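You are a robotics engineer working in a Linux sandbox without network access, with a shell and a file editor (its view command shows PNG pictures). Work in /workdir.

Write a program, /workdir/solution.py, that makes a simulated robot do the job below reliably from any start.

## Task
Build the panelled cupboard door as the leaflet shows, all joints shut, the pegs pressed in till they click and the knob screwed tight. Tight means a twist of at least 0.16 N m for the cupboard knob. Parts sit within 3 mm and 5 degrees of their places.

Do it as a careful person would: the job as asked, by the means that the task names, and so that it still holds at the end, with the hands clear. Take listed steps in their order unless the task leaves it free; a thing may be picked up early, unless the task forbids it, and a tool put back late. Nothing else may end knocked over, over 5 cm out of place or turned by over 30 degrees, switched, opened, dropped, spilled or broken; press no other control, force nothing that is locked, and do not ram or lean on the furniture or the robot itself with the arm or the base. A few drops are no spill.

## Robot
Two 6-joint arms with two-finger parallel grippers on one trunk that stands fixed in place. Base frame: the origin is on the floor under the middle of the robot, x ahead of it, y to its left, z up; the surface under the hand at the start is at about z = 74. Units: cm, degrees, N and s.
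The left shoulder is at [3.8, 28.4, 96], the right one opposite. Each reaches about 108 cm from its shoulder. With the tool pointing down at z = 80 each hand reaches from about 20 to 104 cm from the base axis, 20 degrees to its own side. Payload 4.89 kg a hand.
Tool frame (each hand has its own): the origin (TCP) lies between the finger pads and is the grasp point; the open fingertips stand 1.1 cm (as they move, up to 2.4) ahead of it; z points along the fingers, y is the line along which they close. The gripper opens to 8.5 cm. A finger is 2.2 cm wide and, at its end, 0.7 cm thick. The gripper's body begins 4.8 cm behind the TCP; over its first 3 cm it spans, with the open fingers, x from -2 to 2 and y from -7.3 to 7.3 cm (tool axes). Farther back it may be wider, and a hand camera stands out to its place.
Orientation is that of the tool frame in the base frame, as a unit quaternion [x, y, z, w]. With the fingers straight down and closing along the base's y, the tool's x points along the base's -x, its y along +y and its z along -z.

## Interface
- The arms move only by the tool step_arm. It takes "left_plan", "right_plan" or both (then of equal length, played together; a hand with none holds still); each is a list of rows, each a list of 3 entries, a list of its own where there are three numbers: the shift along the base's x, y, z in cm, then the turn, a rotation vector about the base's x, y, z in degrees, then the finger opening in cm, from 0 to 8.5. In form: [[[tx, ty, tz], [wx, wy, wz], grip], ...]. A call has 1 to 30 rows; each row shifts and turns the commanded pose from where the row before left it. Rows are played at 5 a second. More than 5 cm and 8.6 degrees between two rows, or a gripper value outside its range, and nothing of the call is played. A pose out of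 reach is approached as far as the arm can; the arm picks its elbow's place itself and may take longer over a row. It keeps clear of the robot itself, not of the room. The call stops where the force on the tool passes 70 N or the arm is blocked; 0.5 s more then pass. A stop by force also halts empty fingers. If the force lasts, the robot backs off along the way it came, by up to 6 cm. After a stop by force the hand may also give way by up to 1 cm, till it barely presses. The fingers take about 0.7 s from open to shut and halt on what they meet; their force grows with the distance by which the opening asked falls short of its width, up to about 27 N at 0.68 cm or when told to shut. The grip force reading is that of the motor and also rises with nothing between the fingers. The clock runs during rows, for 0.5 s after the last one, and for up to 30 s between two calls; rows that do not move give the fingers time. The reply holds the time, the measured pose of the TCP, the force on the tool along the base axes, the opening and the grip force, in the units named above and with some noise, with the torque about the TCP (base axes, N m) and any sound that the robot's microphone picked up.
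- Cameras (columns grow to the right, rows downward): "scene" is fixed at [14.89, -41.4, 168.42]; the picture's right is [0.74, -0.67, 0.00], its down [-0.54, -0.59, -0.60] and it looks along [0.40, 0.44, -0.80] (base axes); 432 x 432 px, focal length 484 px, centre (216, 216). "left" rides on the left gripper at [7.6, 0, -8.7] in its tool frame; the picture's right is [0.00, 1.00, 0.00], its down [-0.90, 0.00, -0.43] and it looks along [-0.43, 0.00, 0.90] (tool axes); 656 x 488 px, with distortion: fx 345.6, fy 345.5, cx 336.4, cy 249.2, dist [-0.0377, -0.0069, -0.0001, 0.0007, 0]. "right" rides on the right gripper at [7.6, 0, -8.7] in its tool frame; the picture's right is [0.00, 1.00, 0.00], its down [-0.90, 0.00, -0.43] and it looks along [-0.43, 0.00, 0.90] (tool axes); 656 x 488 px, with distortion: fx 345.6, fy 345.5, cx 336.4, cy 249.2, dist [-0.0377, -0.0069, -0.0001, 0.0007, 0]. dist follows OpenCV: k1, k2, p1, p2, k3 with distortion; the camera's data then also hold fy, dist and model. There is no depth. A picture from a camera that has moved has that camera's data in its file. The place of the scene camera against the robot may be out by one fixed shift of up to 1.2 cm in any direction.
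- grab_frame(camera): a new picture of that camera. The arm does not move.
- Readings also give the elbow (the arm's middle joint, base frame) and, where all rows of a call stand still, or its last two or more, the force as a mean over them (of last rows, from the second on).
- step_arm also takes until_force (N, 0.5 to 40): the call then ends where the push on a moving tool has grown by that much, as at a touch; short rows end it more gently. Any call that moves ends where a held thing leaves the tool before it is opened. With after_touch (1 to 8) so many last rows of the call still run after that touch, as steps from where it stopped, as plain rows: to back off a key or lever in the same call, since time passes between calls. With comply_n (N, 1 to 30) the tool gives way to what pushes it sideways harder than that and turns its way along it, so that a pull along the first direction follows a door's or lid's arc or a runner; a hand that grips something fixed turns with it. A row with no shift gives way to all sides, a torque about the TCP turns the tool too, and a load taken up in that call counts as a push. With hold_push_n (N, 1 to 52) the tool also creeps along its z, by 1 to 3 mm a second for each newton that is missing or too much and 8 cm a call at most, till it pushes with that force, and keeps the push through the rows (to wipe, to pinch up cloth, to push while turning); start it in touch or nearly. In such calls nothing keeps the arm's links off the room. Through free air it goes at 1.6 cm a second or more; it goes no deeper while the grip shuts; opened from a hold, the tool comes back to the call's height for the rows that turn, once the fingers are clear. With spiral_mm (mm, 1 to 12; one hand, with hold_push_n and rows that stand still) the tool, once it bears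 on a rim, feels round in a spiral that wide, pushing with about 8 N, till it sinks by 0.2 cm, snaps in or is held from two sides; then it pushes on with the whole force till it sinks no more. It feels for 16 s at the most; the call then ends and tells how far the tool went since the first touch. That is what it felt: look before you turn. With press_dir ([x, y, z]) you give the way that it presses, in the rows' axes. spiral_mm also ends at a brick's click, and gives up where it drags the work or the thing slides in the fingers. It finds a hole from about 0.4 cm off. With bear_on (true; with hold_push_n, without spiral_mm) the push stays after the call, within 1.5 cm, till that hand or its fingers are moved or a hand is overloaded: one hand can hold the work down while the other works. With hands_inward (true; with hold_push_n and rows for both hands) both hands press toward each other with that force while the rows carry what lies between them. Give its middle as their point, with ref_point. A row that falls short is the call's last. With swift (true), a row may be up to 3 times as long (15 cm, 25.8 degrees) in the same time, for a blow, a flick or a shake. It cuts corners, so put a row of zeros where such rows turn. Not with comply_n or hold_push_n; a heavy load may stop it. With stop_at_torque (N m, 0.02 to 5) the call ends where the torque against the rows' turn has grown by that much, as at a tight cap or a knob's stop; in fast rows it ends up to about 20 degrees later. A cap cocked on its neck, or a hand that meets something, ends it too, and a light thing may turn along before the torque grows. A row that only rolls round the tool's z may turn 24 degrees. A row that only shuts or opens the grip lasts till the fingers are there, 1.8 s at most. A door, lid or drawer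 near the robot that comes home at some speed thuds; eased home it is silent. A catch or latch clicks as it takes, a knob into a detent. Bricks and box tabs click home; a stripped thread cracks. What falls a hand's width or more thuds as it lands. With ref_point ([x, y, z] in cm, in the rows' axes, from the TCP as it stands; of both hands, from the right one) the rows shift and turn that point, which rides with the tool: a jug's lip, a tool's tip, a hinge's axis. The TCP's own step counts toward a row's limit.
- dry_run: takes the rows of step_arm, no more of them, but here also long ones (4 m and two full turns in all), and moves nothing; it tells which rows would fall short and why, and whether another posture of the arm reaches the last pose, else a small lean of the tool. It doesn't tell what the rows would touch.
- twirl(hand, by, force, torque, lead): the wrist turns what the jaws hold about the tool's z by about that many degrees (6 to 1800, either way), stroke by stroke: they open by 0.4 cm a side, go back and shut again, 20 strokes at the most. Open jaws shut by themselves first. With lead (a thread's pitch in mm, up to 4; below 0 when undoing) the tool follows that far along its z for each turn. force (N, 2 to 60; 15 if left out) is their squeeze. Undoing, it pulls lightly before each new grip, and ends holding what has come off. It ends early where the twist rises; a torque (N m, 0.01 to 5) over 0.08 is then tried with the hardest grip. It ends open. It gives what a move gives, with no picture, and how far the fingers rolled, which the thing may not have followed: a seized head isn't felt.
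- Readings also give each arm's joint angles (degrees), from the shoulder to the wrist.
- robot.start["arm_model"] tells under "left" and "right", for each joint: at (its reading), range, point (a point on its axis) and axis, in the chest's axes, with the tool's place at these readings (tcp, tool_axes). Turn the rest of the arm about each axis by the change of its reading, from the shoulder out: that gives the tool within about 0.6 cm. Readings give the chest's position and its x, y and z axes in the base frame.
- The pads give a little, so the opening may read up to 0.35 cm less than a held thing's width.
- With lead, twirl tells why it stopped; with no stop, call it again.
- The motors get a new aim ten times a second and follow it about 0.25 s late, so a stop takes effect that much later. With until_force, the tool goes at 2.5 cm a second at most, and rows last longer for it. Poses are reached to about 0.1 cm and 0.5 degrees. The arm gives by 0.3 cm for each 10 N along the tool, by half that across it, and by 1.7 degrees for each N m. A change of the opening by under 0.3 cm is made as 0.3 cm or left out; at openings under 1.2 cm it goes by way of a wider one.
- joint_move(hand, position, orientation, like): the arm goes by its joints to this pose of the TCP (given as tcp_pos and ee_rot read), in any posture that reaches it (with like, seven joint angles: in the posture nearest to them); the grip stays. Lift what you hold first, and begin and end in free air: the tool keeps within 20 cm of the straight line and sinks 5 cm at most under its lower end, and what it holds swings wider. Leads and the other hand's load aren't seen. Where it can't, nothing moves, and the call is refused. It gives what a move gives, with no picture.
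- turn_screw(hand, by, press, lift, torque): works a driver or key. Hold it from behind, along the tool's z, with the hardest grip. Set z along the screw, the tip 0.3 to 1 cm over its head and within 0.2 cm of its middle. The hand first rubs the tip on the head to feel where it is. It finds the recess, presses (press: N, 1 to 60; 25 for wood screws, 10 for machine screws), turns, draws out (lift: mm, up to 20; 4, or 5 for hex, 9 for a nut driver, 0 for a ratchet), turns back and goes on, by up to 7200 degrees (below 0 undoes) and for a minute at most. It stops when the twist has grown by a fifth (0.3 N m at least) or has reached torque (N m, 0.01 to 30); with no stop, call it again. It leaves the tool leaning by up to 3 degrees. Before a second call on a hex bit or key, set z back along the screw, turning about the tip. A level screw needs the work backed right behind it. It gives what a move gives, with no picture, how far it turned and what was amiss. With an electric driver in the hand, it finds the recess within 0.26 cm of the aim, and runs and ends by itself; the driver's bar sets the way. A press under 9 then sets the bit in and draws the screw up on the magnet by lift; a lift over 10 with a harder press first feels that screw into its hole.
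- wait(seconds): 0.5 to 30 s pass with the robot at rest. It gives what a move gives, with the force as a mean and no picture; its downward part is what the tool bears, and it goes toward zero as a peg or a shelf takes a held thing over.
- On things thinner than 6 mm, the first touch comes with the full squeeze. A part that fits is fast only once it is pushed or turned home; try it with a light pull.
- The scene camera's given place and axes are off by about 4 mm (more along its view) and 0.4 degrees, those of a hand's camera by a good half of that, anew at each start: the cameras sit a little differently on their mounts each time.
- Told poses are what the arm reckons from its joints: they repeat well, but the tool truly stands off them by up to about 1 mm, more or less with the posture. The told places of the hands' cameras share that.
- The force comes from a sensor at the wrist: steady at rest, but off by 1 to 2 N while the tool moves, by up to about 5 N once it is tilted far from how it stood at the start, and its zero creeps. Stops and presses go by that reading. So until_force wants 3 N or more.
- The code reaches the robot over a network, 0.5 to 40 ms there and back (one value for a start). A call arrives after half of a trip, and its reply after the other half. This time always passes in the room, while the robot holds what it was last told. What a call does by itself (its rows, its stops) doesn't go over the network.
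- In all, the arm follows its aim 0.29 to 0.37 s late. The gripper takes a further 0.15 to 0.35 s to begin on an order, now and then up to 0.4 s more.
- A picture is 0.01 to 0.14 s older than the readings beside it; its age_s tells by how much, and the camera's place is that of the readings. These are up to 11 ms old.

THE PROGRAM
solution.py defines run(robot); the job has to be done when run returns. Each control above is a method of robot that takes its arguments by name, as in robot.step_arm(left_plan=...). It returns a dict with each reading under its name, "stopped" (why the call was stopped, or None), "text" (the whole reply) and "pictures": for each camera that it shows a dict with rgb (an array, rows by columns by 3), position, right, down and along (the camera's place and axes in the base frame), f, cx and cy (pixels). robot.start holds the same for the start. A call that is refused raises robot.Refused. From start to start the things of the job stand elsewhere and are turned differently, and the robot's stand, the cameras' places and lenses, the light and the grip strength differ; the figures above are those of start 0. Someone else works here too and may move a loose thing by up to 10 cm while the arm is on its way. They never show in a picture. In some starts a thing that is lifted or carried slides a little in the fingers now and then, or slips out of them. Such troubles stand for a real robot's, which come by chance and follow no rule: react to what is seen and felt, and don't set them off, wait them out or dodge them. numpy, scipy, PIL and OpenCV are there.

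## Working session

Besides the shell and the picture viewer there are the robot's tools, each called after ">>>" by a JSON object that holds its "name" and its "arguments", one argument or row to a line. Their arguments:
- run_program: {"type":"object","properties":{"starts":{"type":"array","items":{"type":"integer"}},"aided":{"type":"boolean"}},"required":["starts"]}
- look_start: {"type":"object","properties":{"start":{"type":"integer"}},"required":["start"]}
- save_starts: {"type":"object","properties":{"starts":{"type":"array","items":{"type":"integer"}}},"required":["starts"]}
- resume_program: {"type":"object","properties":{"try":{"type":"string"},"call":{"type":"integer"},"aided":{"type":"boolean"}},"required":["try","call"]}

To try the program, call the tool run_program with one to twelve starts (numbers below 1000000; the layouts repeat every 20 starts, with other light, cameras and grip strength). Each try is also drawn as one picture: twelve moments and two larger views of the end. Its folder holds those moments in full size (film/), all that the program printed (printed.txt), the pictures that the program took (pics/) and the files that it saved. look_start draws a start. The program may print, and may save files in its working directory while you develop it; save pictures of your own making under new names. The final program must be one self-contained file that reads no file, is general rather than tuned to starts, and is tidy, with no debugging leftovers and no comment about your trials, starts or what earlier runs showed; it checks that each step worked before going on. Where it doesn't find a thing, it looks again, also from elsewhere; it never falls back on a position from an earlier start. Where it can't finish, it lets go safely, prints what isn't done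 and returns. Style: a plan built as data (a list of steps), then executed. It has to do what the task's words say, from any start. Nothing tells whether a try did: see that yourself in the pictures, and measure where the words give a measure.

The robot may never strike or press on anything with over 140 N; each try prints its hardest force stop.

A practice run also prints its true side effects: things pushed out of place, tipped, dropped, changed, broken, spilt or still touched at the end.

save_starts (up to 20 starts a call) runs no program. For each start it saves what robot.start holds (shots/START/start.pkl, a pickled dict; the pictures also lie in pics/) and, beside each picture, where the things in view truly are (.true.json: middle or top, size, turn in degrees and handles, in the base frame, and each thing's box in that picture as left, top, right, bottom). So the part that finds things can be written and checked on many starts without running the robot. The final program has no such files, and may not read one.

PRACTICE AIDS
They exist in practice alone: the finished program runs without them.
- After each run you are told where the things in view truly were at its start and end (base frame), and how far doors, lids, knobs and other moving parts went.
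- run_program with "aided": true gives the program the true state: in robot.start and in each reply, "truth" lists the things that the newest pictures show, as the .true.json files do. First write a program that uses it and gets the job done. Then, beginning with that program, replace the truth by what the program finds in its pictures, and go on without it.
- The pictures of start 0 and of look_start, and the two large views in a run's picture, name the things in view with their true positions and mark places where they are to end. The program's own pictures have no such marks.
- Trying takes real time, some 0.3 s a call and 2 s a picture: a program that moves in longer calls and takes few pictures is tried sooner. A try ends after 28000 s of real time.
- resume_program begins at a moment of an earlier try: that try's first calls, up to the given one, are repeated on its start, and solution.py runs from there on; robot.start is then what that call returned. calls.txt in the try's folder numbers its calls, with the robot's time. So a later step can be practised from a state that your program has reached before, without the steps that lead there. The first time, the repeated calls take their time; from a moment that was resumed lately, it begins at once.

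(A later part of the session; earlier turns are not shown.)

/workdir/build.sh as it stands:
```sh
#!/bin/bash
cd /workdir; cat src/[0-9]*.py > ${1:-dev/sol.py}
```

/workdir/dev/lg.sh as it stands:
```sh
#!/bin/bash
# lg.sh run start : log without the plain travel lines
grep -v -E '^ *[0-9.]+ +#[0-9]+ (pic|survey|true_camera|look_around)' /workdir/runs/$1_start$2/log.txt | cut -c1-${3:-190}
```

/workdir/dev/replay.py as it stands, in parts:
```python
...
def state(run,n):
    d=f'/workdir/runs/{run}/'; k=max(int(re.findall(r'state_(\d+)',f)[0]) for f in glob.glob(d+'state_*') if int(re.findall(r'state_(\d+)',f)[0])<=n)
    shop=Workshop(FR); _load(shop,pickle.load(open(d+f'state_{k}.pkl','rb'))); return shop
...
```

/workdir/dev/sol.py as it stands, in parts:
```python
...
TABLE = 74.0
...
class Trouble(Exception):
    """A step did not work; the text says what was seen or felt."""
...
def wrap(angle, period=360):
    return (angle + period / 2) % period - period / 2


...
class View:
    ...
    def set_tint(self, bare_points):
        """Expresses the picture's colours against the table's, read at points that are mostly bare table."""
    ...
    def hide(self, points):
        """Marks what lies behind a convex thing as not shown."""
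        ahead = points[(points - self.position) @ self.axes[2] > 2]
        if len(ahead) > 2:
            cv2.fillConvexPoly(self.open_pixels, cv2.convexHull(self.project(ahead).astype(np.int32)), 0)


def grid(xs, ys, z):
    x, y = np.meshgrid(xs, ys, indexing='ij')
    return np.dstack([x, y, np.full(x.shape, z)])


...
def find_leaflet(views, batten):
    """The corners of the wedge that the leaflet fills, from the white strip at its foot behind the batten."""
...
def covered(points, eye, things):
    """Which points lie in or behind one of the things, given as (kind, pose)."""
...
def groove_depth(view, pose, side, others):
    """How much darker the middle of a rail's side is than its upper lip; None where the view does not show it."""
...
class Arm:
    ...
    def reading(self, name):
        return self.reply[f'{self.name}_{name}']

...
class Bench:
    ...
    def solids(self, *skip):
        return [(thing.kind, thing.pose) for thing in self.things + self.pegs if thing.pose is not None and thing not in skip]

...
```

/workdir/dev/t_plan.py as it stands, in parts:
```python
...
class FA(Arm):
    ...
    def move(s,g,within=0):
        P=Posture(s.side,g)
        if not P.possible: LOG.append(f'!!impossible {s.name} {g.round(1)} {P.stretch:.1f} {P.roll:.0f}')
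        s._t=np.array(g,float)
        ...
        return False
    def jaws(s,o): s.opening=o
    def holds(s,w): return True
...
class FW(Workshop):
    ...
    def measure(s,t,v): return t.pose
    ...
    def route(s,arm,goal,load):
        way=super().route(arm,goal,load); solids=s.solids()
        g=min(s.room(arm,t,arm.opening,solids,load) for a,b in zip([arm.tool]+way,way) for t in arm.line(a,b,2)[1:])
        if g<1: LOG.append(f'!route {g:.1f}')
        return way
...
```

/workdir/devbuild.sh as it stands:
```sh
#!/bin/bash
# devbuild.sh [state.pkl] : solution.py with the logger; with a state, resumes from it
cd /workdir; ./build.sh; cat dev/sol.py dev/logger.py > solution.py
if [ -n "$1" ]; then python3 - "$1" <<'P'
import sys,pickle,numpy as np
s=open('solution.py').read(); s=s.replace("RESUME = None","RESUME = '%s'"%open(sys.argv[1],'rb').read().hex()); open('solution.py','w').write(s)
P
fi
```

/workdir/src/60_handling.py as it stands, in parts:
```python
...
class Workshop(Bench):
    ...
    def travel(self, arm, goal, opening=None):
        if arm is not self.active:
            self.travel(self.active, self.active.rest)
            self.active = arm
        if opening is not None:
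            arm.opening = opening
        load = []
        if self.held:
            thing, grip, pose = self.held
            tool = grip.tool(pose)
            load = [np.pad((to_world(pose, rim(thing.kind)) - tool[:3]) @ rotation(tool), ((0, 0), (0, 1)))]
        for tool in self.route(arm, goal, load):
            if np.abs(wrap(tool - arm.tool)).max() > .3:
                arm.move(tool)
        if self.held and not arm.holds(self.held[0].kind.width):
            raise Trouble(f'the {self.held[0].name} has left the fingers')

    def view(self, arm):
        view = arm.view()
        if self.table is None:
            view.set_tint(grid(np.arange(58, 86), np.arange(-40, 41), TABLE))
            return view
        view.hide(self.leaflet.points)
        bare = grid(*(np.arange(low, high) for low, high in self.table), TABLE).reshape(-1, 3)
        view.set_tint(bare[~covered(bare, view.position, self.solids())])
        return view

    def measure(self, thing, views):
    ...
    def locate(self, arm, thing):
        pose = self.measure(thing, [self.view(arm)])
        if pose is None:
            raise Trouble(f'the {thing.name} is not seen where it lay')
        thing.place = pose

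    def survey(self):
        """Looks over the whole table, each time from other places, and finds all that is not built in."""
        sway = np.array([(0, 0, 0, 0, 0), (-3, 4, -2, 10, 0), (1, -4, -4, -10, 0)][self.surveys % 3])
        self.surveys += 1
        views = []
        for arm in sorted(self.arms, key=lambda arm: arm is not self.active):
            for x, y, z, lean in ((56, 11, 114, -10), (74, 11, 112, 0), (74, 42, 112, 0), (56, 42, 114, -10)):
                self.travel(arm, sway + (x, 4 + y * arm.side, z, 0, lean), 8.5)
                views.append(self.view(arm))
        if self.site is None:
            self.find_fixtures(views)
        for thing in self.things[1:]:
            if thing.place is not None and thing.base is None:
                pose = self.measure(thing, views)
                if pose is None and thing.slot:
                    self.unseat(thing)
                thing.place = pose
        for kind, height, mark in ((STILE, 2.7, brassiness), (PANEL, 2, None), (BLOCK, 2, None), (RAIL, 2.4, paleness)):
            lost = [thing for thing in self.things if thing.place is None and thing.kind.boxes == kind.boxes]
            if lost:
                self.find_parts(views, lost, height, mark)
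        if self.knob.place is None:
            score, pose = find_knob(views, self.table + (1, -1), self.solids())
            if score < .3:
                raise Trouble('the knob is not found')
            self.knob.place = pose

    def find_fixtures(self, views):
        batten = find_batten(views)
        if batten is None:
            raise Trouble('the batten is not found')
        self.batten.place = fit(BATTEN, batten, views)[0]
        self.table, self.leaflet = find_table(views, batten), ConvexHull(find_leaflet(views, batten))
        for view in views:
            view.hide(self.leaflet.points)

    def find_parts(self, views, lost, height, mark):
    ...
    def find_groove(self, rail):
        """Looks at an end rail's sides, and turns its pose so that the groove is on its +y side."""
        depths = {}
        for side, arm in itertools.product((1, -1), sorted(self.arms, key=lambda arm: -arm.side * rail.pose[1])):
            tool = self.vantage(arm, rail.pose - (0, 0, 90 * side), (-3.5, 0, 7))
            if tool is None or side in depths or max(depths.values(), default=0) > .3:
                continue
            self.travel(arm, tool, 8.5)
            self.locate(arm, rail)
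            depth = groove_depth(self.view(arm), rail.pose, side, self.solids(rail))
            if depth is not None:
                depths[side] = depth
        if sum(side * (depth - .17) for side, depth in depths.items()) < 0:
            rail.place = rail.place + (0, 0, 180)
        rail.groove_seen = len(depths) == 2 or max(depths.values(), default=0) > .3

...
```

View /workdir/view/a.png

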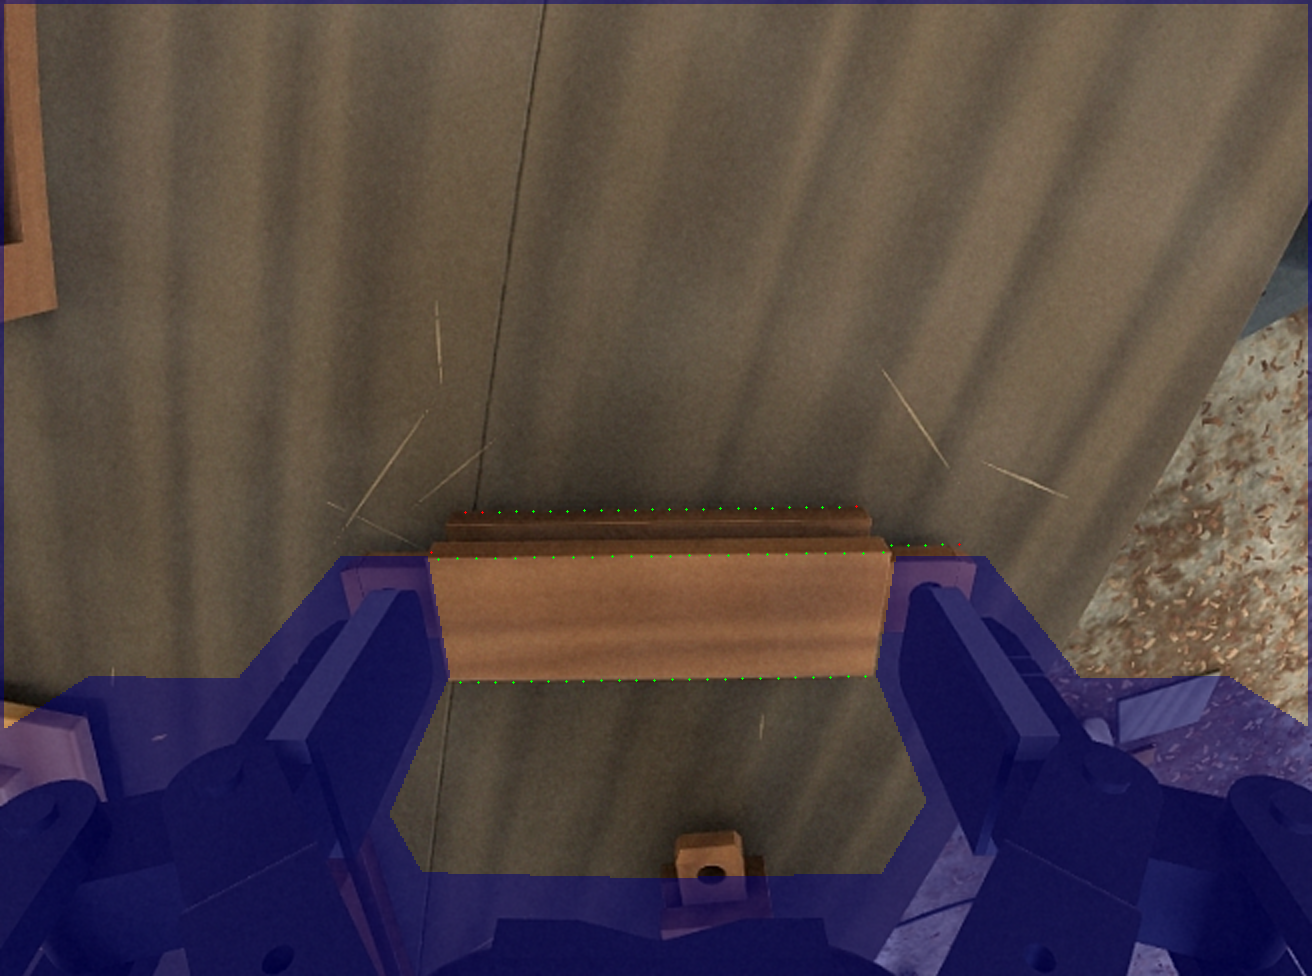

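```bash
cd /workdir && python3 - <<'E'
p='src/60_handling.py'; s=open(p).read()
s=s.replace('''            self.travel(arm, tool, 8.5)
            self.locate(arm, rail)
            depth = groove_depth(self.view(arm), rail.pose, side, self.solids(rail))
''','''            self.travel(arm, tool, 0)
            depth = groove_depth(self.locate(arm, rail), rail.pose, side, self.solids(rail))
''')
s=s.replace('''        pose = self.measure(thing, [self.view(arm)])
        if pose is None:
            raise Trouble(f'the {thing.name} is not seen where it lay')
        thing.place = pose
''','''        view = self.view(arm)
        pose = self.measure(thing, [view])
        if pose is None:
            raise Trouble(f'the {thing.name} is not seen where it lay')
        thing.place = pose
        return view
''')
s=s.replace('''        view.hide(self.leaflet.points)
        bare = grid(*(np.arange(low, high) for low, high in self.table), TABLE).reshape(-1, 3)
        view.set_tint(bare[~covered(bare, view.position, self.solids())])
''','''        bare = grid(*(np.arange(low, high) for low, high in self.table), TABLE).reshape(-1, 3)
        bare = bare[((bare < self.leaflet.min_bound) | (bare > self.leaflet.max_bound)).any(1)]
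        view.set_tint(bare[~covered(bare, view.position, self.solids())])
''')
s=s.replace('''            self.find_fixtures(views)
''','''            self.find_fixtures(views)
        for view in views:
            view.hide(self.leaflet.points)
''')
s=s.replace('''ConvexHull(find_leaflet(views, batten))
        for view in views:
            view.hide(self.leaflet.points)
''','''ConvexHull(find_leaflet(views, batten))
''')
s=s.replace('''        for tool in self.route(arm, goal, load):
            if np.abs(wrap(tool - arm.tool)).max() > .3:
                arm.move(tool)
''','''        for tool in self.route(arm, goal, load):
            if np.abs(wrap(tool - arm.tool)).max() > .6:
                arm.move(tool)
        if opening is not None and abs(arm.reading('opening') - opening) > .3:
            arm.jaws(opening)
''')
open(p,'w').write(s)
E
sed -i 's/    def jaws(s,o): s.opening=o/&\n    def reading(s,n): return s.opening/' dev/t_plan.py; ./devbuild.sh
```

```text
(no output)
```

>>> {"name": "run_program", "arguments": {
  "starts": [0,1,2,3,12,15],
  "aided": true
}}

```text
start 0: the program ran to its end; ended at 1029 s after 494 calls; force stops 0; side effects: none; picture: runs/018_start0/film.png
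truly, at the start (base frame, cm): hinge stile middle [66.2, 3.6, 75.3], turned -44.0 degrees; knob stile middle [77.8, -35.7, 75.9], turned 172.0 degrees; end rail middle [53.2, 44.4, 75.3], turned -160.0 degrees; dark middle rail middle [68.7, 46.4, 75.3], turned 14.0 degrees; end rail middle [60.1, 26.5, 75.3], turned 104.0 degrees; raised panel middle [82.0, 42.6, 75.3], turned -178.0 degrees; raised panel middle [57.3, -20.9, 75.3], turned -111.0 degrees; joint peg middle [71.5, -14.1, 76.9], turned -99.0 degrees; joint peg middle [70.9, -17.6, 76.9], turned -99.0 degrees; joint peg middle [70.3, -21.2, 76.9], turned -99.0 degrees; joint peg middle [75.1, -14.7, 76.9], turned -99.0 degrees; joint peg middle [74.5, -18.2, 76.9], turned -99.0 degrees; joint peg middle [73.9, -21.8, 76.9], turned -99.0 degrees; cupboard knob middle [91.9, -24.3, 75.6], turned -133.0 degrees; joint peg block middle [72.7, -17.9, 75.0], turned -99.0 degrees; door leaflet middle [93.7, 2.4, 87.3], turned -93.0 degrees
truly, at the end (base frame, cm): hinge stile middle [79.3, 7.4, 75.3], turned -90.0 degrees; knob stile middle [62.9, 7.6, 75.9], turned 90.0 degrees; end rail middle [71.1, -5.0, 75.3], turned -90.0 degrees; dark middle rail middle [71.1, 7.5, 75.3], turned -91.0 degrees; end rail middle [71.1, 20.0, 75.3], turned 89.0 degrees; raised panel middle [71.2, 1.2, 75.3], turned 90.0 degrees; raised panel middle [71.3, 13.7, 75.3], turned -90.0 degrees; joint peg middle [78.6, 7.4, 76.5], turned -45.0 degrees; joint peg middle [78.6, 19.9, 76.5], turned -60.0 degrees; joint peg middle [78.6, -5.1, 76.5], turned -74.0 degrees; cupboard knob middle [62.7, 1.3, 78.3], turned -165.0 degrees
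hinge stile: stopped in row 7 (left hand): the held thing left the tool; the commanded pose is now the measured one
left panel: stopped in row 4 (left hand): the held thing left the tool; the commanded pose is now the measured one
The door is built.

start 1: the program ran to its end; ended at 1126 s after 581 calls; force stops 0; side effects: none; picture: runs/018_start1/film.png
truly, at the start (base frame, cm): hinge stile middle [82.0, 13.3, 75.3], turned -97.0 degrees; knob stile middle [84.2, -28.5, 75.9], turned 9.0 degrees; end rail middle [63.6, 32.1, 75.3], turned -135.0 degrees; dark middle rail middle [60.4, 52.5, 75.3], turned 171.0 degrees; end rail middle [77.8, 56.7, 75.3], turned -128.0 degrees; raised panel middle [80.7, 40.9, 75.3], turned 175.0 degrees; raised panel middle [66.5, 14.0, 75.3], turned 52.0 degrees; joint peg middle [64.3, -3.7, 76.9], turned -68.0 degrees; joint peg middle [65.7, -7.1, 76.9], turned -68.0 degrees; joint peg middle [67.1, -10.4, 76.9], turned -68.0 degrees; joint peg middle [67.7, -2.4, 76.9], turned -68.0 degrees; joint peg middle [69.0, -5.7, 76.9], turned -68.0 degrees; joint peg middle [70.4, -9.0, 76.9], turned -68.0 degrees; cupboard knob middle [62.1, -22.5, 75.6], turned 146.0 degrees; joint peg block middle [67.4, -6.4, 75.0], turned -68.0 degrees
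truly, at the end (base frame, cm): hinge stile middle [84.3, 16.4, 75.3], turned -89.0 degrees; knob stile middle [67.9, 16.2, 75.9], turned 91.0 degrees; end rail middle [75.9, 28.8, 75.3], turned 91.0 degrees; dark middle rail middle [76.1, 16.3, 75.3], turned 91.0 degrees; end rail middle [76.3, 3.8, 75.3], turned -89.0 degrees; raised panel middle [76.2, 22.7, 75.3], turned 91.0 degrees; raised panel middle [76.2, 10.2, 75.3], turned 91.0 degrees; joint peg middle [68.3, 28.7, 76.5], turned -29.0 degrees; joint peg middle [68.6, 16.2, 76.5], turned -44.0 degrees; joint peg middle [68.8, 3.7, 76.5], turned -43.0 degrees; joint peg middle [83.6, 16.4, 76.5], turned -59.0 degrees; joint peg middle [83.7, 3.9, 76.5], turned -74.0 degrees; cupboard knob middle [67.8, 9.9, 78.3], turned -175.0 degrees
left rail: the fingers shut to 2.35 cm, which is not the end rail
knob set: the knob is not seen where it lay
last look: the knob stile is not seen sitting in its place
left rail: a dark rail is not found
left rail: a dark rail is not found
left rail: a dark rail is not found
left rail: a dark rail is not found
Not done: left rail, middle rail, left panel, right panel, knob stile, last look

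start 2: the program ran to its end; ended at 942 s after 566 calls; force stops 0; side effects: none; picture: runs/018_start2/film.png
truly, at the start (base frame, cm): hinge stile middle [68.0, -0.1, 75.3], turned -91.0 degrees; knob stile middle [57.0, -43.2, 75.9], turned -178.0 degrees; end rail middle [53.5, 2.8, 75.3], turned 144.0 degrees; dark middle rail middle [46.0, 22.6, 75.3], turned 33.0 degrees; end rail middle [48.7, 43.6, 75.3], turned -104.0 degrees; raised panel middle [80.0, 38.8, 75.3], turned -68.0 degrees; raised panel middle [49.2, -24.0, 75.3], turned -81.0 degrees; joint peg middle [69.0, -22.3, 76.9], turned -113.0 degrees; joint peg middle [67.5, -25.6, 76.9], turned -113.0 degrees; joint peg middle [66.1, -28.9, 76.9], turned -113.0 degrees; joint peg middle [72.3, -23.7, 76.9], turned -113.0 degrees; joint peg middle [70.9, -27.0, 76.9], turned -113.0 degrees; joint peg middle [69.4, -30.3, 76.9], turned -113.0 degrees; cupboard knob middle [46.2, -9.6, 75.6], turned 9.0 degrees; joint peg block middle [69.2, -26.3, 75.0], turned -113.0 degrees; door leaflet middle [84.6, 3.1, 87.3], turned -90.0 degrees
truly, at the end (base frame, cm): hinge stile middle [69.5, 0.1, 75.3], turned -90.0 degrees; knob stile middle [53.1, 0.0, 75.9], turned 90.0 degrees; end rail middle [61.3, 12.6, 75.3], turned 90.0 degrees; dark middle rail middle [61.3, 0.1, 75.3], turned 90.0 degrees; end rail middle [61.3, -12.4, 75.3], turned -90.0 degrees; raised panel middle [61.3, -6.1, 75.3], turned -91.0 degrees; raised panel middle [61.4, 6.4, 75.3], turned -90.0 degrees; joint peg middle [68.8, 12.6, 76.5], turned -60.0 degrees; joint peg middle [68.8, -12.4, 76.5], turned -75.0 degrees; joint peg middle [53.8, 0.0, 76.5], turned -89.0 degrees; joint peg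 middle [68.8, 0.1, 76.5], turned -120.0 degrees; joint peg middle [53.8, 12.5, 76.5], turned -105.0 degrees; joint peg middle [53.8, -12.5, 76.5], turned -89.0 degrees; cupboard knob middle [61.1, -23.4, 75.6], turned -21.0 degrees; joint peg block middle [69.2, -26.3, 75.0], turned -113.0 degrees
left rail: the end rail is not seen where it lay
right rail: the knob is not seen where it lay
knob stile: the knob stile stops 2.0 cm short of its place
knob set: the knob is not seen where it lay
knob set: the knob is not seen where it lay
knob set: the knob is not seen where it lay
knob set: the knob is not seen where it lay
knob set: the knob is not seen where it lay
Not done: knob set, knob tight, last look

start 3: the program ran to its end; ended at 958 s after 461 calls; force stops 0; side effects: none; picture: runs/018_start3/film.png
truly, at the start (base frame, cm): hinge stile middle [77.5, 1.3, 75.3], turned -91.0 degrees; knob stile middle [72.1, -40.8, 75.9], turned 178.0 degrees; end rail middle [57.6, 21.6, 75.3], turned -117.0 degrees; dark middle rail middle [64.7, 36.8, 75.3], turned -100.0 degrees; end rail middle [63.5, 3.8, 75.3], turned 139.0 degrees; raised panel middle [74.4, 23.8, 75.3], turned 90.0 degrees; raised panel middle [64.3, -16.4, 75.3], turned -175.0 degrees; joint peg middle [76.2, -25.2, 76.9], turned -88.0 degrees; joint peg middle [76.3, -28.8, 76.9], turned -88.0 degrees; joint peg middle [76.5, -32.4, 76.9], turned -88.0 degrees; joint peg middle [79.8, -25.0, 76.9], turned -88.0 degrees; joint peg middle [79.9, -28.6, 76.9], turned -88.0 degrees; joint peg middle [80.1, -32.2, 76.9], turned -88.0 degrees; cupboard knob middle [50.8, -26.6, 75.6], turned -130.0 degrees; joint peg block middle [78.1, -28.7, 75.0], turned -88.0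 degrees
truly, at the end (base frame, cm): hinge stile middle [79.4, 1.6, 75.3], turned -90.0 degrees; knob stile middle [63.0, 1.7, 75.9], turned 91.0 degrees; end rail middle [71.3, -10.9, 75.3], turned -90.0 degrees; dark middle rail middle [71.2, 1.7, 75.3], turned -90.0 degrees; end rail middle [71.1, 14.1, 75.3], turned 90.0 degrees; raised panel middle [71.3, 8.0, 75.3], turned 90.0 degrees; raised panel middle [71.4, -4.5, 75.3], turned 90.0 degrees; joint peg middle [78.7, 1.6, 76.5], turned -134.0 degrees; joint peg middle [63.6, 14.2, 76.5], turned 0.0 degrees; joint peg middle [78.7, 14.1, 76.5], turned -60.0 degrees; joint peg middle [78.8, -10.9, 76.5], turned -75.0 degrees; joint peg middle [63.8, -10.8, 76.5], turned -74.0 degrees; cupboard knob middle [62.8, -4.6, 78.3], turned -105.0 degrees
The door is built.

start 12: the program ran to its end; ended at 553 s after 348 calls; force stops 0; side effects: none; picture: runs/018_start12/film.png
truly, at the start (base frame, cm): hinge stile middle [88.6, 2.9, 75.3], turned -93.0 degrees; knob stile middle [79.7, -37.5, 75.9], turned -173.0 degrees; end rail middle [63.2, 1.4, 75.3], turned 4.0 degrees; dark middle rail middle [66.8, 29.5, 75.3], turned -69.0 degrees; end rail middle [92.1, 39.1, 75.3], turned -115.0 degrees; raised panel middle [72.9, 11.6, 75.3], turned -176.0 degrees; raised panel middle [66.5, -23.8, 75.3], turned -173.0 degrees; joint peg middle [82.0, -17.3, 76.9], turned -105.0 degrees; joint peg middle [81.1, -20.7, 76.9], turned -105.0 degrees; joint peg middle [80.2, -24.2, 76.9], turned -105.0 degrees; joint peg middle [85.5, -18.2, 76.9], turned -105.0 degrees; joint peg middle [84.6, -21.7, 76.9], turned -105.0 degrees; joint peg middle [83.7, -25.1, 76.9], turned -105.0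 degrees; cupboard knob middle [76.0, -4.4, 75.6], turned 108.0 degrees; joint peg block middle [82.8, -21.2, 75.0], turned -105.0 degrees
truly, at the end (base frame, cm): hinge stile middle [89.5, 3.3, 75.3], turned -90.0 degrees; knob stile middle [79.7, -37.5, 75.9], turned -173.0 degrees; end rail middle [81.3, 15.8, 75.3], turned 90.0 degrees; dark middle rail middle [81.3, 3.3, 75.3], turned -90.0 degrees; end rail middle [81.3, -9.3, 75.3], turned -89.0 degrees; raised panel middle [81.4, 9.6, 75.3], turned -90.0 degrees; raised panel middle [81.4, -3.1, 75.3], turned -90.0 degrees; joint peg middle [82.0, -17.3, 76.9], turned -105.0 degrees; joint peg middle [81.1, -20.7, 76.9], turned -105.0 degrees; joint peg middle [85.5, -18.2, 76.9], turned -105.0 degrees; joint peg middle [84.6, -21.7, 76.9], turned -105.0 degrees; cupboard knob middle [76.0, 26.0, 75.6], turned 139.0 degrees
left panel: stopped in row 4 (left hand): the held thing left the tool; the commanded pose is now the measured one
right rail: no grip slides the end rail home
right rail: no grip slides the end rail home
right rail: no grip slides the end rail home
right rail: no grip slides the end rail home
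right rail: no grip slides the end rail home
Not done: right rail, knob stile, left peg of the hinge stile set, left peg of the hinge stile pressed, middle peg of the hinge st

start 15: the program ran to its end; ended at 1265 s after 659 calls; force stops 0; side effects: none; picture: runs/018_start15/film.png
truly, at the start (base frame, cm): hinge stile middle [80.8, 5.5, 75.3], turned 86.0 degrees; knob stile middle [74.3, -35.0, 75.9], turned 9.0 degrees; end rail middle [64.5, -3.4, 75.3], turned -135.0 degrees; dark middle rail middle [70.0, 35.8, 75.3], turned -93.0 degrees; end rail middle [64.9, 16.1, 75.3], turned 166.0 degrees; raised panel middle [74.1, 47.6, 75.3], turned 66.0 degrees; raised panel middle [63.1, -18.1, 75.3], turned 86.0 degrees; joint peg middle [82.4, -17.4, 76.9], turned -91.0 degrees; joint peg middle [82.3, -21.0, 76.9], turned -91.0 degrees; joint peg middle [82.3, -24.6, 76.9], turned -91.0 degrees; joint peg middle [86.0, -17.5, 76.9], turned -91.0 degrees; joint peg middle [85.9, -21.1, 76.9], turned -91.0 degrees; joint peg middle [85.9, -24.7, 76.9], turned -91.0 degrees; cupboard knob middle [102.9, -20.2, 75.6], turned 165.0 degrees; joint peg block middle [84.1, -21.0, 75.0], turned -91.0 degrees
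truly, at the end (base frame, cm): hinge stile middle [84.2, 5.4, 75.3], turned -89.0 degrees; knob stile middle [67.8, 5.4, 75.9], turned 91.0 degrees; end rail middle [76.1, -7.1, 75.3], turned -90.0 degrees; dark middle rail middle [76.0, 5.4, 75.3], turned -90.0 degrees; end rail middle [75.8, 17.8, 75.3], turned 90.0 degrees; raised panel middle [76.1, -0.9, 75.3], turned 90.0 degrees; raised panel middle [76.1, 11.6, 75.3], turned 91.0 degrees; joint peg middle [83.6, -7.1, 76.5], turned -74.0 degrees; joint peg middle [68.5, 5.4, 76.5], turned -59.0 degrees; joint peg middle [83.5, 5.4, 76.5], turned -119.0 degrees; joint peg middle [68.3, 17.9, 76.5], turned -119.0 degrees; joint peg middle [68.6, -7.1, 76.5], turned -74.0 degrees; cupboard knob middle [67.6, -0.9, 78.3], turned -27.0 degrees
right rail: the fingers shut to 0.0 cm, which is not the end rail
middle rail: no grip slides the dark rail home
middle rail: a dark rail is not found
middle rail: a dark rail is not found
middle rail: a dark rail is not found
middle rail: a dark rail is not found
Not done: middle rail
```

```bash
cd /workdir
cat > dev/brief.sh <<'E'
#!/bin/bash
# brief.sh run start : steps, troubles, measures outside surveys
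awk '/STEP/{st=$0} /survey/{insv=1;next} /#/{insv=(insv && $3=="pic"); next} {if(!insv || /PRINT|STEP|UNSEAT|found|None/) print}' /workdir/runs/$1_start$2/log.txt | cut -c1-${3:-150}
E
chmod +x dev/brief.sh; dev/brief.sh 018 3 | sed -n '14,200p'
```

```text
  84.5 STEP site of the door
 106.1 STEP hinge stile
 111.6 measure panel [74.35, 23.71, -0.04] -> [74.33, 23.72, -0.22] q0.90 err [-0.07, -0.08] -0.2 tilt 0
 119.2 grasped panel left 0 0 0 1.95 1.6
 129.5 measure panel [73.67, 27.0, 15.0] -> [73.65, 26.99, 15.29] q0.90 err [-0.05, -0.01] -0.7 tilt 0
 133.9 measure hinge stile [77.59, 1.42, 88.96] -> [77.51, 1.23, 88.59] q0.90 err [0.01, -0.07] -0.4 tilt 0
 141.8 grasped hinge stile left 0 180 0 2 1.6
 153.2 measure hinge stile [79.52, 1.4, 90.3] -> [79.44, 1.52, 89.75] q0.51 err [-0.06, 0.02] -0.2 tilt 0
 153.2 STEP left rail
 155.6 measure end rail [57.53, 21.71, 153.29] -> [57.49, 21.51, 153.12] q0.88 err [-0.11, -0.09] -179.9 tilt 0
 162.0 grasped end rail left 0 180 0 0.5 1.6
 172.2 measure end rail [57.17, 27.0, 150.0] -> [57.12, 26.93, 149.74] q0.84 err [-0.08, -0.07] 179.7 tilt 0
 177.8 measure end rail [63.47, 3.91, -130.75] -> [63.43, 3.79, -130.98] q0.68 err [-0.07, -0.01] 0.0 tilt 0
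 177.8 groove 1 0.49
 177.8 grooved [63.43, 3.79, -130.98] True err [-0.07, -0.01] 0.0 tilt 0
 181.4 measure end rail [63.43, 3.79, -130.98] -> [63.4, 3.73, -131.04] q0.87 err [-0.1, -0.07] -0.0 tilt 0
 187.2 grasped end rail left 0 180 0 0.5 1.6
 198.3 measure end rail [67.3, 14.07, 179.75] -> [67.28, 14.02, 179.63] q0.82 err [-0.12, -0.08] -0.4 tilt 0
 199.9 measure end rail [67.28, 14.02, 179.63] -> [67.28, 14.01, 179.64] q0.82 err [-0.12, -0.09] -0.4 tilt 0
 206.2 grasped end rail left 0 180 0 0.5 1.6
 217.4 measure hinge stile [79.44, 1.52, 89.75] -> [79.42, 1.4, 89.75] q0.52 err [-0.08, -0.2] -0.2 tilt 0
 217.4 measure end rail [71.3, 14.05, 179.75] -> [71.25, 14.03, 179.85] q0.89 err [-0.05, -0.07] -0.1 tilt 0
 217.4 STEP right rail
 224.9 measure panel [64.3, -16.25, 95.39] -> [64.3, -16.28, 95.31] q0.83 err [-0.0, 0.12] 0.3 tilt 0
 230.7 grasped panel right 0 0 0 1.95 1.6
 243.3 measure panel [64.67, -25.5, 0.0] -> [64.66, -25.48, -0.08] q0.86 err [0.06, 0.02] -0.1 tilt 0
 249.5 measure end rail [57.12, 26.93, 149.74] -> [57.2, 26.95, 149.77] q0.88 err [-0.0, -0.05] 179.8 tilt 0
 249.5 groove 1 0.0
 255.6 measure end rail [57.2, 26.95, 149.77] -> [57.14, 26.94, 149.76] q0.86 err [-0.06, -0.06] 179.8 tilt 0
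 255.6 groove -1 0.51
 255.6 grooved [57.14, 26.94, 329.76] True err [-0.06, -0.06] -0.2 tilt 0
 259.2 measure end rail [57.14, 26.94, 329.76] -> [57.13, 26.93, -30.27] q0.85 err [-0.07, -0.07] -0.3 tilt 0
 265.0 grasped end rail left 0 0 0 0.5 1.6
 277.9 measure end rail [67.16, -11.05, -0.25] -> [67.15, -11.09, 0.06] q0.87 err [-0.05, -0.09] 0.1 tilt 0
 286.5 measure hinge stile [79.42, 1.4, 89.75] -> [79.56, 1.65, 90.14] q0.65 err [0.06, 0.05] 0.1 tilt 0
 286.5 measure end rail [71.27, 13.93, 179.75] -> [71.21, 14.17, 180.26] q0.81 err [-0.09, 0.07] 0.3 tilt 0
 288.5 measure end rail [67.15, -11.09, 0.06] -> [67.27, -11.0, 0.68] q0.88 err [0.07, -0.0] 0.7 tilt 0
 295.7 grasped end rail right 0 0 0 0.5 1.6
 306.4 measure hinge stile [79.56, 1.65, 90.14] -> [79.57, 1.69, 90.14] q0.58 err [0.07, 0.09] 0.1 tilt 0
 306.4 measure end rail [71.33, 14.13, -179.86] -> [71.23, 14.15, -179.73] q0.82 err [-0.07, 0.05] 0.3 tilt 0
 306.4 measure end rail [71.39, -10.87, 0.14] -> [71.4, -10.87, 0.15] q0.81 err [0.1, 0.03] 0.1 tilt 0
 306.4 STEP middle rail
 313.1 measure dark rail [64.74, 36.79, -10.46] -> [64.69, 36.77, -10.51] q0.82 err [-0.01, -0.03] -0.5 tilt 0
 318.9 grasped dark rail left 0 0 0 0.5 1.6
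 331.1 measure dark rail [67.37, 1.66, 0.14] -> [67.32, 1.55, -0.38] q0.82 err [-0.08, -0.05] -0.4 tilt 0
 332.6 measure dark rail [67.32, 1.55, -0.38] -> [67.3, 1.56, -0.39] q0.88 err [-0.1, -0.04] -0.4 tilt 0
 338.6 grasped dark rail left 0 0 0 0.5 1.6
 349.1 measure hinge stile [79.57, 1.69, 90.14] -> [79.44, 1.63, 89.69] q0.51 err [-0.06, 0.03] -0.3 tilt 0
 349.1 measure dark rail [71.37, 1.67, 0.14] -> [71.26, 1.64, -0.3] q0.74 err [-0.04, -0.06] -0.3 tilt 0
 349.1 measure end rail [71.34, 14.17, -179.86] -> [71.24, 14.06, -179.88] q0.90 err [-0.06, -0.04] 0.1 tilt 0
 349.1 measure end rail [71.4, -10.83, 0.14] -> [71.17, -10.94, -0.42] q0.72 err [-0.13, -0.04] -0.4 tilt 0
 349.1 STEP left panel
 351.6 measure panel [73.65, 26.99, 15.29] -> [73.63, 26.96, 15.24] q0.93 err [-0.07, -0.04] -0.8 tilt 0
 359.2 grasped panel left 0 0 0 1.95 1.6
 370.7 measure panel [55.28, 8.01, -0.31] -> [55.21, 7.93, -0.54] q0.89 err [-0.09, -0.07] -0.5 tilt 0
 371.9 measure panel [55.21, 7.93, -0.54] -> [55.21, 7.93, -0.56] q0.89 err [-0.09, -0.07] -0.6 tilt 0
 378.2 grasped panel left 0 0 0 1.95 0.8
 395.7 measure hinge stile [79.44, 1.63, 89.69] -> [79.43, 1.67, 89.54] q0.57 err [-0.07, 0.07] -0.5 tilt 0
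 395.7 measure panel [71.28, 7.92, -0.31] -> [71.33, 7.96, -0.6] q0.91 err [-0.07, -0.04] -0.6 tilt 0
 395.7 measure dark rail [71.24, 1.67, -0.31] -> [71.25, 1.64, -0.48] q0.66 err [-0.05, -0.06] -0.5 tilt 0
 395.7 measure end rail [71.31, 14.17, 179.69] -> [71.26, 14.15, 179.9] q0.80 err [-0.04, 0.05] -0.1 tilt 0
 395.7 measure end rail [71.17, -10.83, -0.31] -> [71.15, -10.89, -0.4] q0.74 err [-0.15, 0.01] -0.4 tilt 0
 395.7 STEP right panel
 402.6 measure panel [64.66, -25.48, -0.08] -> [64.64, -25.51, -0.06] q0.83 err [0.04, -0.01] -0.1 tilt 0
 410.0 grasped panel right 0 0 0 1.95 1.6
 421.4 measure panel [55.18, -4.38, -0.46] -> [55.24, -4.36, -0.53] q0.77 err [0.04, 0.04] 0.5 tilt 0
 422.8 measure panel [55.24, -4.36, -0.53] -> [55.24, -4.36, -0.51] q0.82 err [0.04, 0.04] 0.5 tilt 0
 428.4 grasped panel right 0 0 0 1.95 0.8
 446.3 measure hinge stile [79.43, 1.67, 89.54] -> [79.6, 1.75, 90.13] q0.59 err [0.1, 0.15] 0.1 tilt 0
 446.3 measure panel [71.18, -4.51, -0.46] -> [71.48, -4.47, -0.06] q0.91 err [0.08, 0.03] -0.1 tilt 0
 446.3 measure panel [71.28, 7.99, -0.46] -> [71.42, 8.05, -0.21] q0.80 err [0.02, 0.05] -0.2 tilt 0
 446.3 measure dark rail [71.23, 1.74, -0.46] -> [71.36, 1.82, -0.49] q0.39 err [0.06, 0.02] 0.5 tilt 0
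 446.3 measure end rail [71.33, 14.24, 179.54] -> [71.29, 14.25, -179.64] q0.76 err [-0.01, 0.15] 0.4 tilt 0
 446.3 measure end rail [71.13, -10.76, -0.46] -> [71.43, -10.83, 0.13] q0.80 err [0.13, 0.07] 0.1 tilt 0
 446.3 STEP knob stile
 449.9 measure knob stile [72.21, -40.67, -1.98] -> [72.16, -40.83, -1.92] q0.92 err [0.06, -0.03] 0.1 tilt 0
 456.0 grasped knob stile right 0 0 0 0.5 1.6
 468.8 measure knob stile [57.7, 1.7, -89.87] -> [57.64, 1.73, -90.05] q0.92 err [-0.06, -0.07] -0.0 tilt 0
 475.8 measure knob stile [57.64, 1.73, -90.05] -> [57.69, 1.88, -90.14] q0.93 err [-0.01, 0.08] -0.1 tilt 0
 481.8 grasped knob stile right 3.6 180 0 2 0.8
 499.4 measure hinge stile [79.6, 1.75, 90.13] -> [79.56, 1.75, 90.15] q0.63 err [0.06, 0.15] 0.2 tilt 0
 499.4 measure knob stile [63.2, 1.71, -89.87] -> [63.14, 1.73, -89.68] q0.91 err [0.04, 0.03] 0.3 tilt 0
 499.4 measure panel [71.41, -4.52, 0.13] -> [71.47, -4.47, 0.22] q0.83 err [0.07, 0.03] 0.2 tilt 0
 499.4 measure panel [71.38, 7.98, 0.13] -> [71.44, 8.05, 0.12] q0.79 err [0.04, 0.05] 0.1 tilt 0
 499.4 measure dark rail [71.4, 1.73, 0.13] -> None q0.09 
 499.4 measure end rail [71.37, 14.23, -179.87] -> [71.38, 14.27, -179.68] q0.25 err [0.08, 0.17] 0.3 tilt 0
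 499.4 measure end rail [71.43, -10.77, 0.13] -> [71.33, -10.79, 0.16] q0.30 err [0.03, 0.01] 0.2 tilt 0
 499.4 STEP left peg of the hinge stile set
 502.5 measure peg block [78.27, -28.54, -87.56] -> [78.17, -28.63, -87.57] q0.74 err [0.07, 0.07] 0.4 tilt 0
 509.1 grasped peg right 0 0 10 3.5 1.6
 514.3 measure hinge stile [79.56, 1.75, 90.15] -> [79.6, 1.68, 90.09] q0.72 err [0.1, 0.08] 0.1 tilt 0
 521.6 STEP left peg of the hinge stile pressed
 537.4 STEP middle peg of the hinge stile set
 545.0 measure peg block [78.17, -28.63, -87.57] -> [78.2, -28.65, -87.53] q0.70 err [0.1, 0.05] 0.5 tilt 0
 551.0 grasped peg right 0 0 0 3.5 1.6
 555.0 measure hinge stile [79.6, 1.68, 90.09] -> [79.61, 1.63, 90.17] q0.77 err [0.11, 0.03] 0.2 tilt 0
 562.3 STEP middle peg of the hinge stile pressed
 570.5 STEP right peg of the hinge stile set
 573.0 measure peg block [78.2, -28.65, -87.53] -> [78.19, -28.68, -87.59] q0.78 err [0.09, 0.02] 0.4 tilt 0
 578.3 grasped peg right 0 0 0 3.5 1.6
 581.8 measure hinge stile [79.61, 1.63, 90.17] -> [79.54, 1.63, 90.21] q0.76 err [0.04, 0.03] 0.2 tilt 0
 588.8 STEP right peg of the hinge stile pressed
 596.9 STEP left peg of the knob stile set
 599.9 measure peg block [78.19, -28.68, -87.59] -> [78.17, -28.67, -87.46] q0.67 err [0.07, 0.03] 0.5 tilt 0
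 606.2 grasped peg right 0 0 0 3.5 1.6
 611.5 measure knob stile [63.14, 1.73, -89.68] -> [63.22, 1.74, -89.84] q0.65 err [0.12, 0.04] 0.2 tilt 0
 618.8 STEP left peg of the knob stile pressed
 633.6 STEP middle peg of the knob stile set
 640.5 measure peg block [78.17, -28.67, -87.46] -> [78.2, -28.73, -87.6] q0.45 err [0.1, -0.03] 0.4 tilt 0
 646.5 grasped peg right 0 0 0 3.5 1.6
 651.4 measure knob stile [63.22, 1.74, -89.84] -> [63.18, 1.71, -89.85] q0.76 err [0.08, 0.01] 0.1 tilt 0
 658.6 STEP middle peg of the knob stile pressed
 665.9 STEP right peg of the knob stile set
 668.8 measure peg block [78.2, -28.73, -87.6] -> [78.15, -28.6, -87.25] q0.44 err [0.05, 0.1] 0.8 tilt 0
 673.8 grasped peg right 0 0 0 3.5 1.6
 677.9 measure knob stile [63.18, 1.71, -89.85] -> [63.14, 1.69, -89.9] q0.80 err [0.04, -0.01] 0.1 tilt 0
 687.0 STEP right peg of the knob stile pressed
 694.5 STEP knob set
 696.6 measure knob [50.82, -26.5, 0.0] -> [50.67, -26.55, 0.0] q0.42 err [-0.13, 0.05] -0.0 tilt 0
 702.9 grasped knob right 0 0 0 1.5 1.6
 707.1 measure knob stile [63.14, 1.69, -89.9] -> [63.12, 1.66, -90.02] q0.44 err [0.02, -0.04] -0.0 tilt 0
 764.3 STEP knob tight
 950.6 STEP last look
 952.3 measure hinge stile [79.54, 1.63, 90.21] -> [79.55, 1.82, 90.35] q0.42 err [0.15, 0.22] 0.4 tilt 0
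 952.3 measure knob stile [63.12, 1.66, -90.02] -> [63.02, 1.79, -89.12] q0.46 err [0.02, 0.09] -0.1 tilt 0
 952.3 measure panel [71.36, -4.65, 0.21] -> [71.48, -4.48, 0.18] q0.83 err [0.08, 0.02] 0.2 tilt 0
 952.3 measure panel [71.31, 7.85, 0.21] -> [71.41, 8.03, 0.33] q0.83 err [0.11, 0.03] 0.3 tilt 0
 952.3 measure dark rail [71.34, 1.6, 0.21] -> None q0.20 
 952.3 measure end rail [71.29, 14.1, -179.79] -> [71.17, 14.25, -179.68] q0.80 err [0.07, 0.15] 0.3 tilt 0
 952.3 measure end rail [71.38, -10.9, 0.21] -> [71.54, -10.83, 0.19] q0.40 err [0.24, 0.07] 0.2 tilt 0
 957.6 PRINT The door is built.
```

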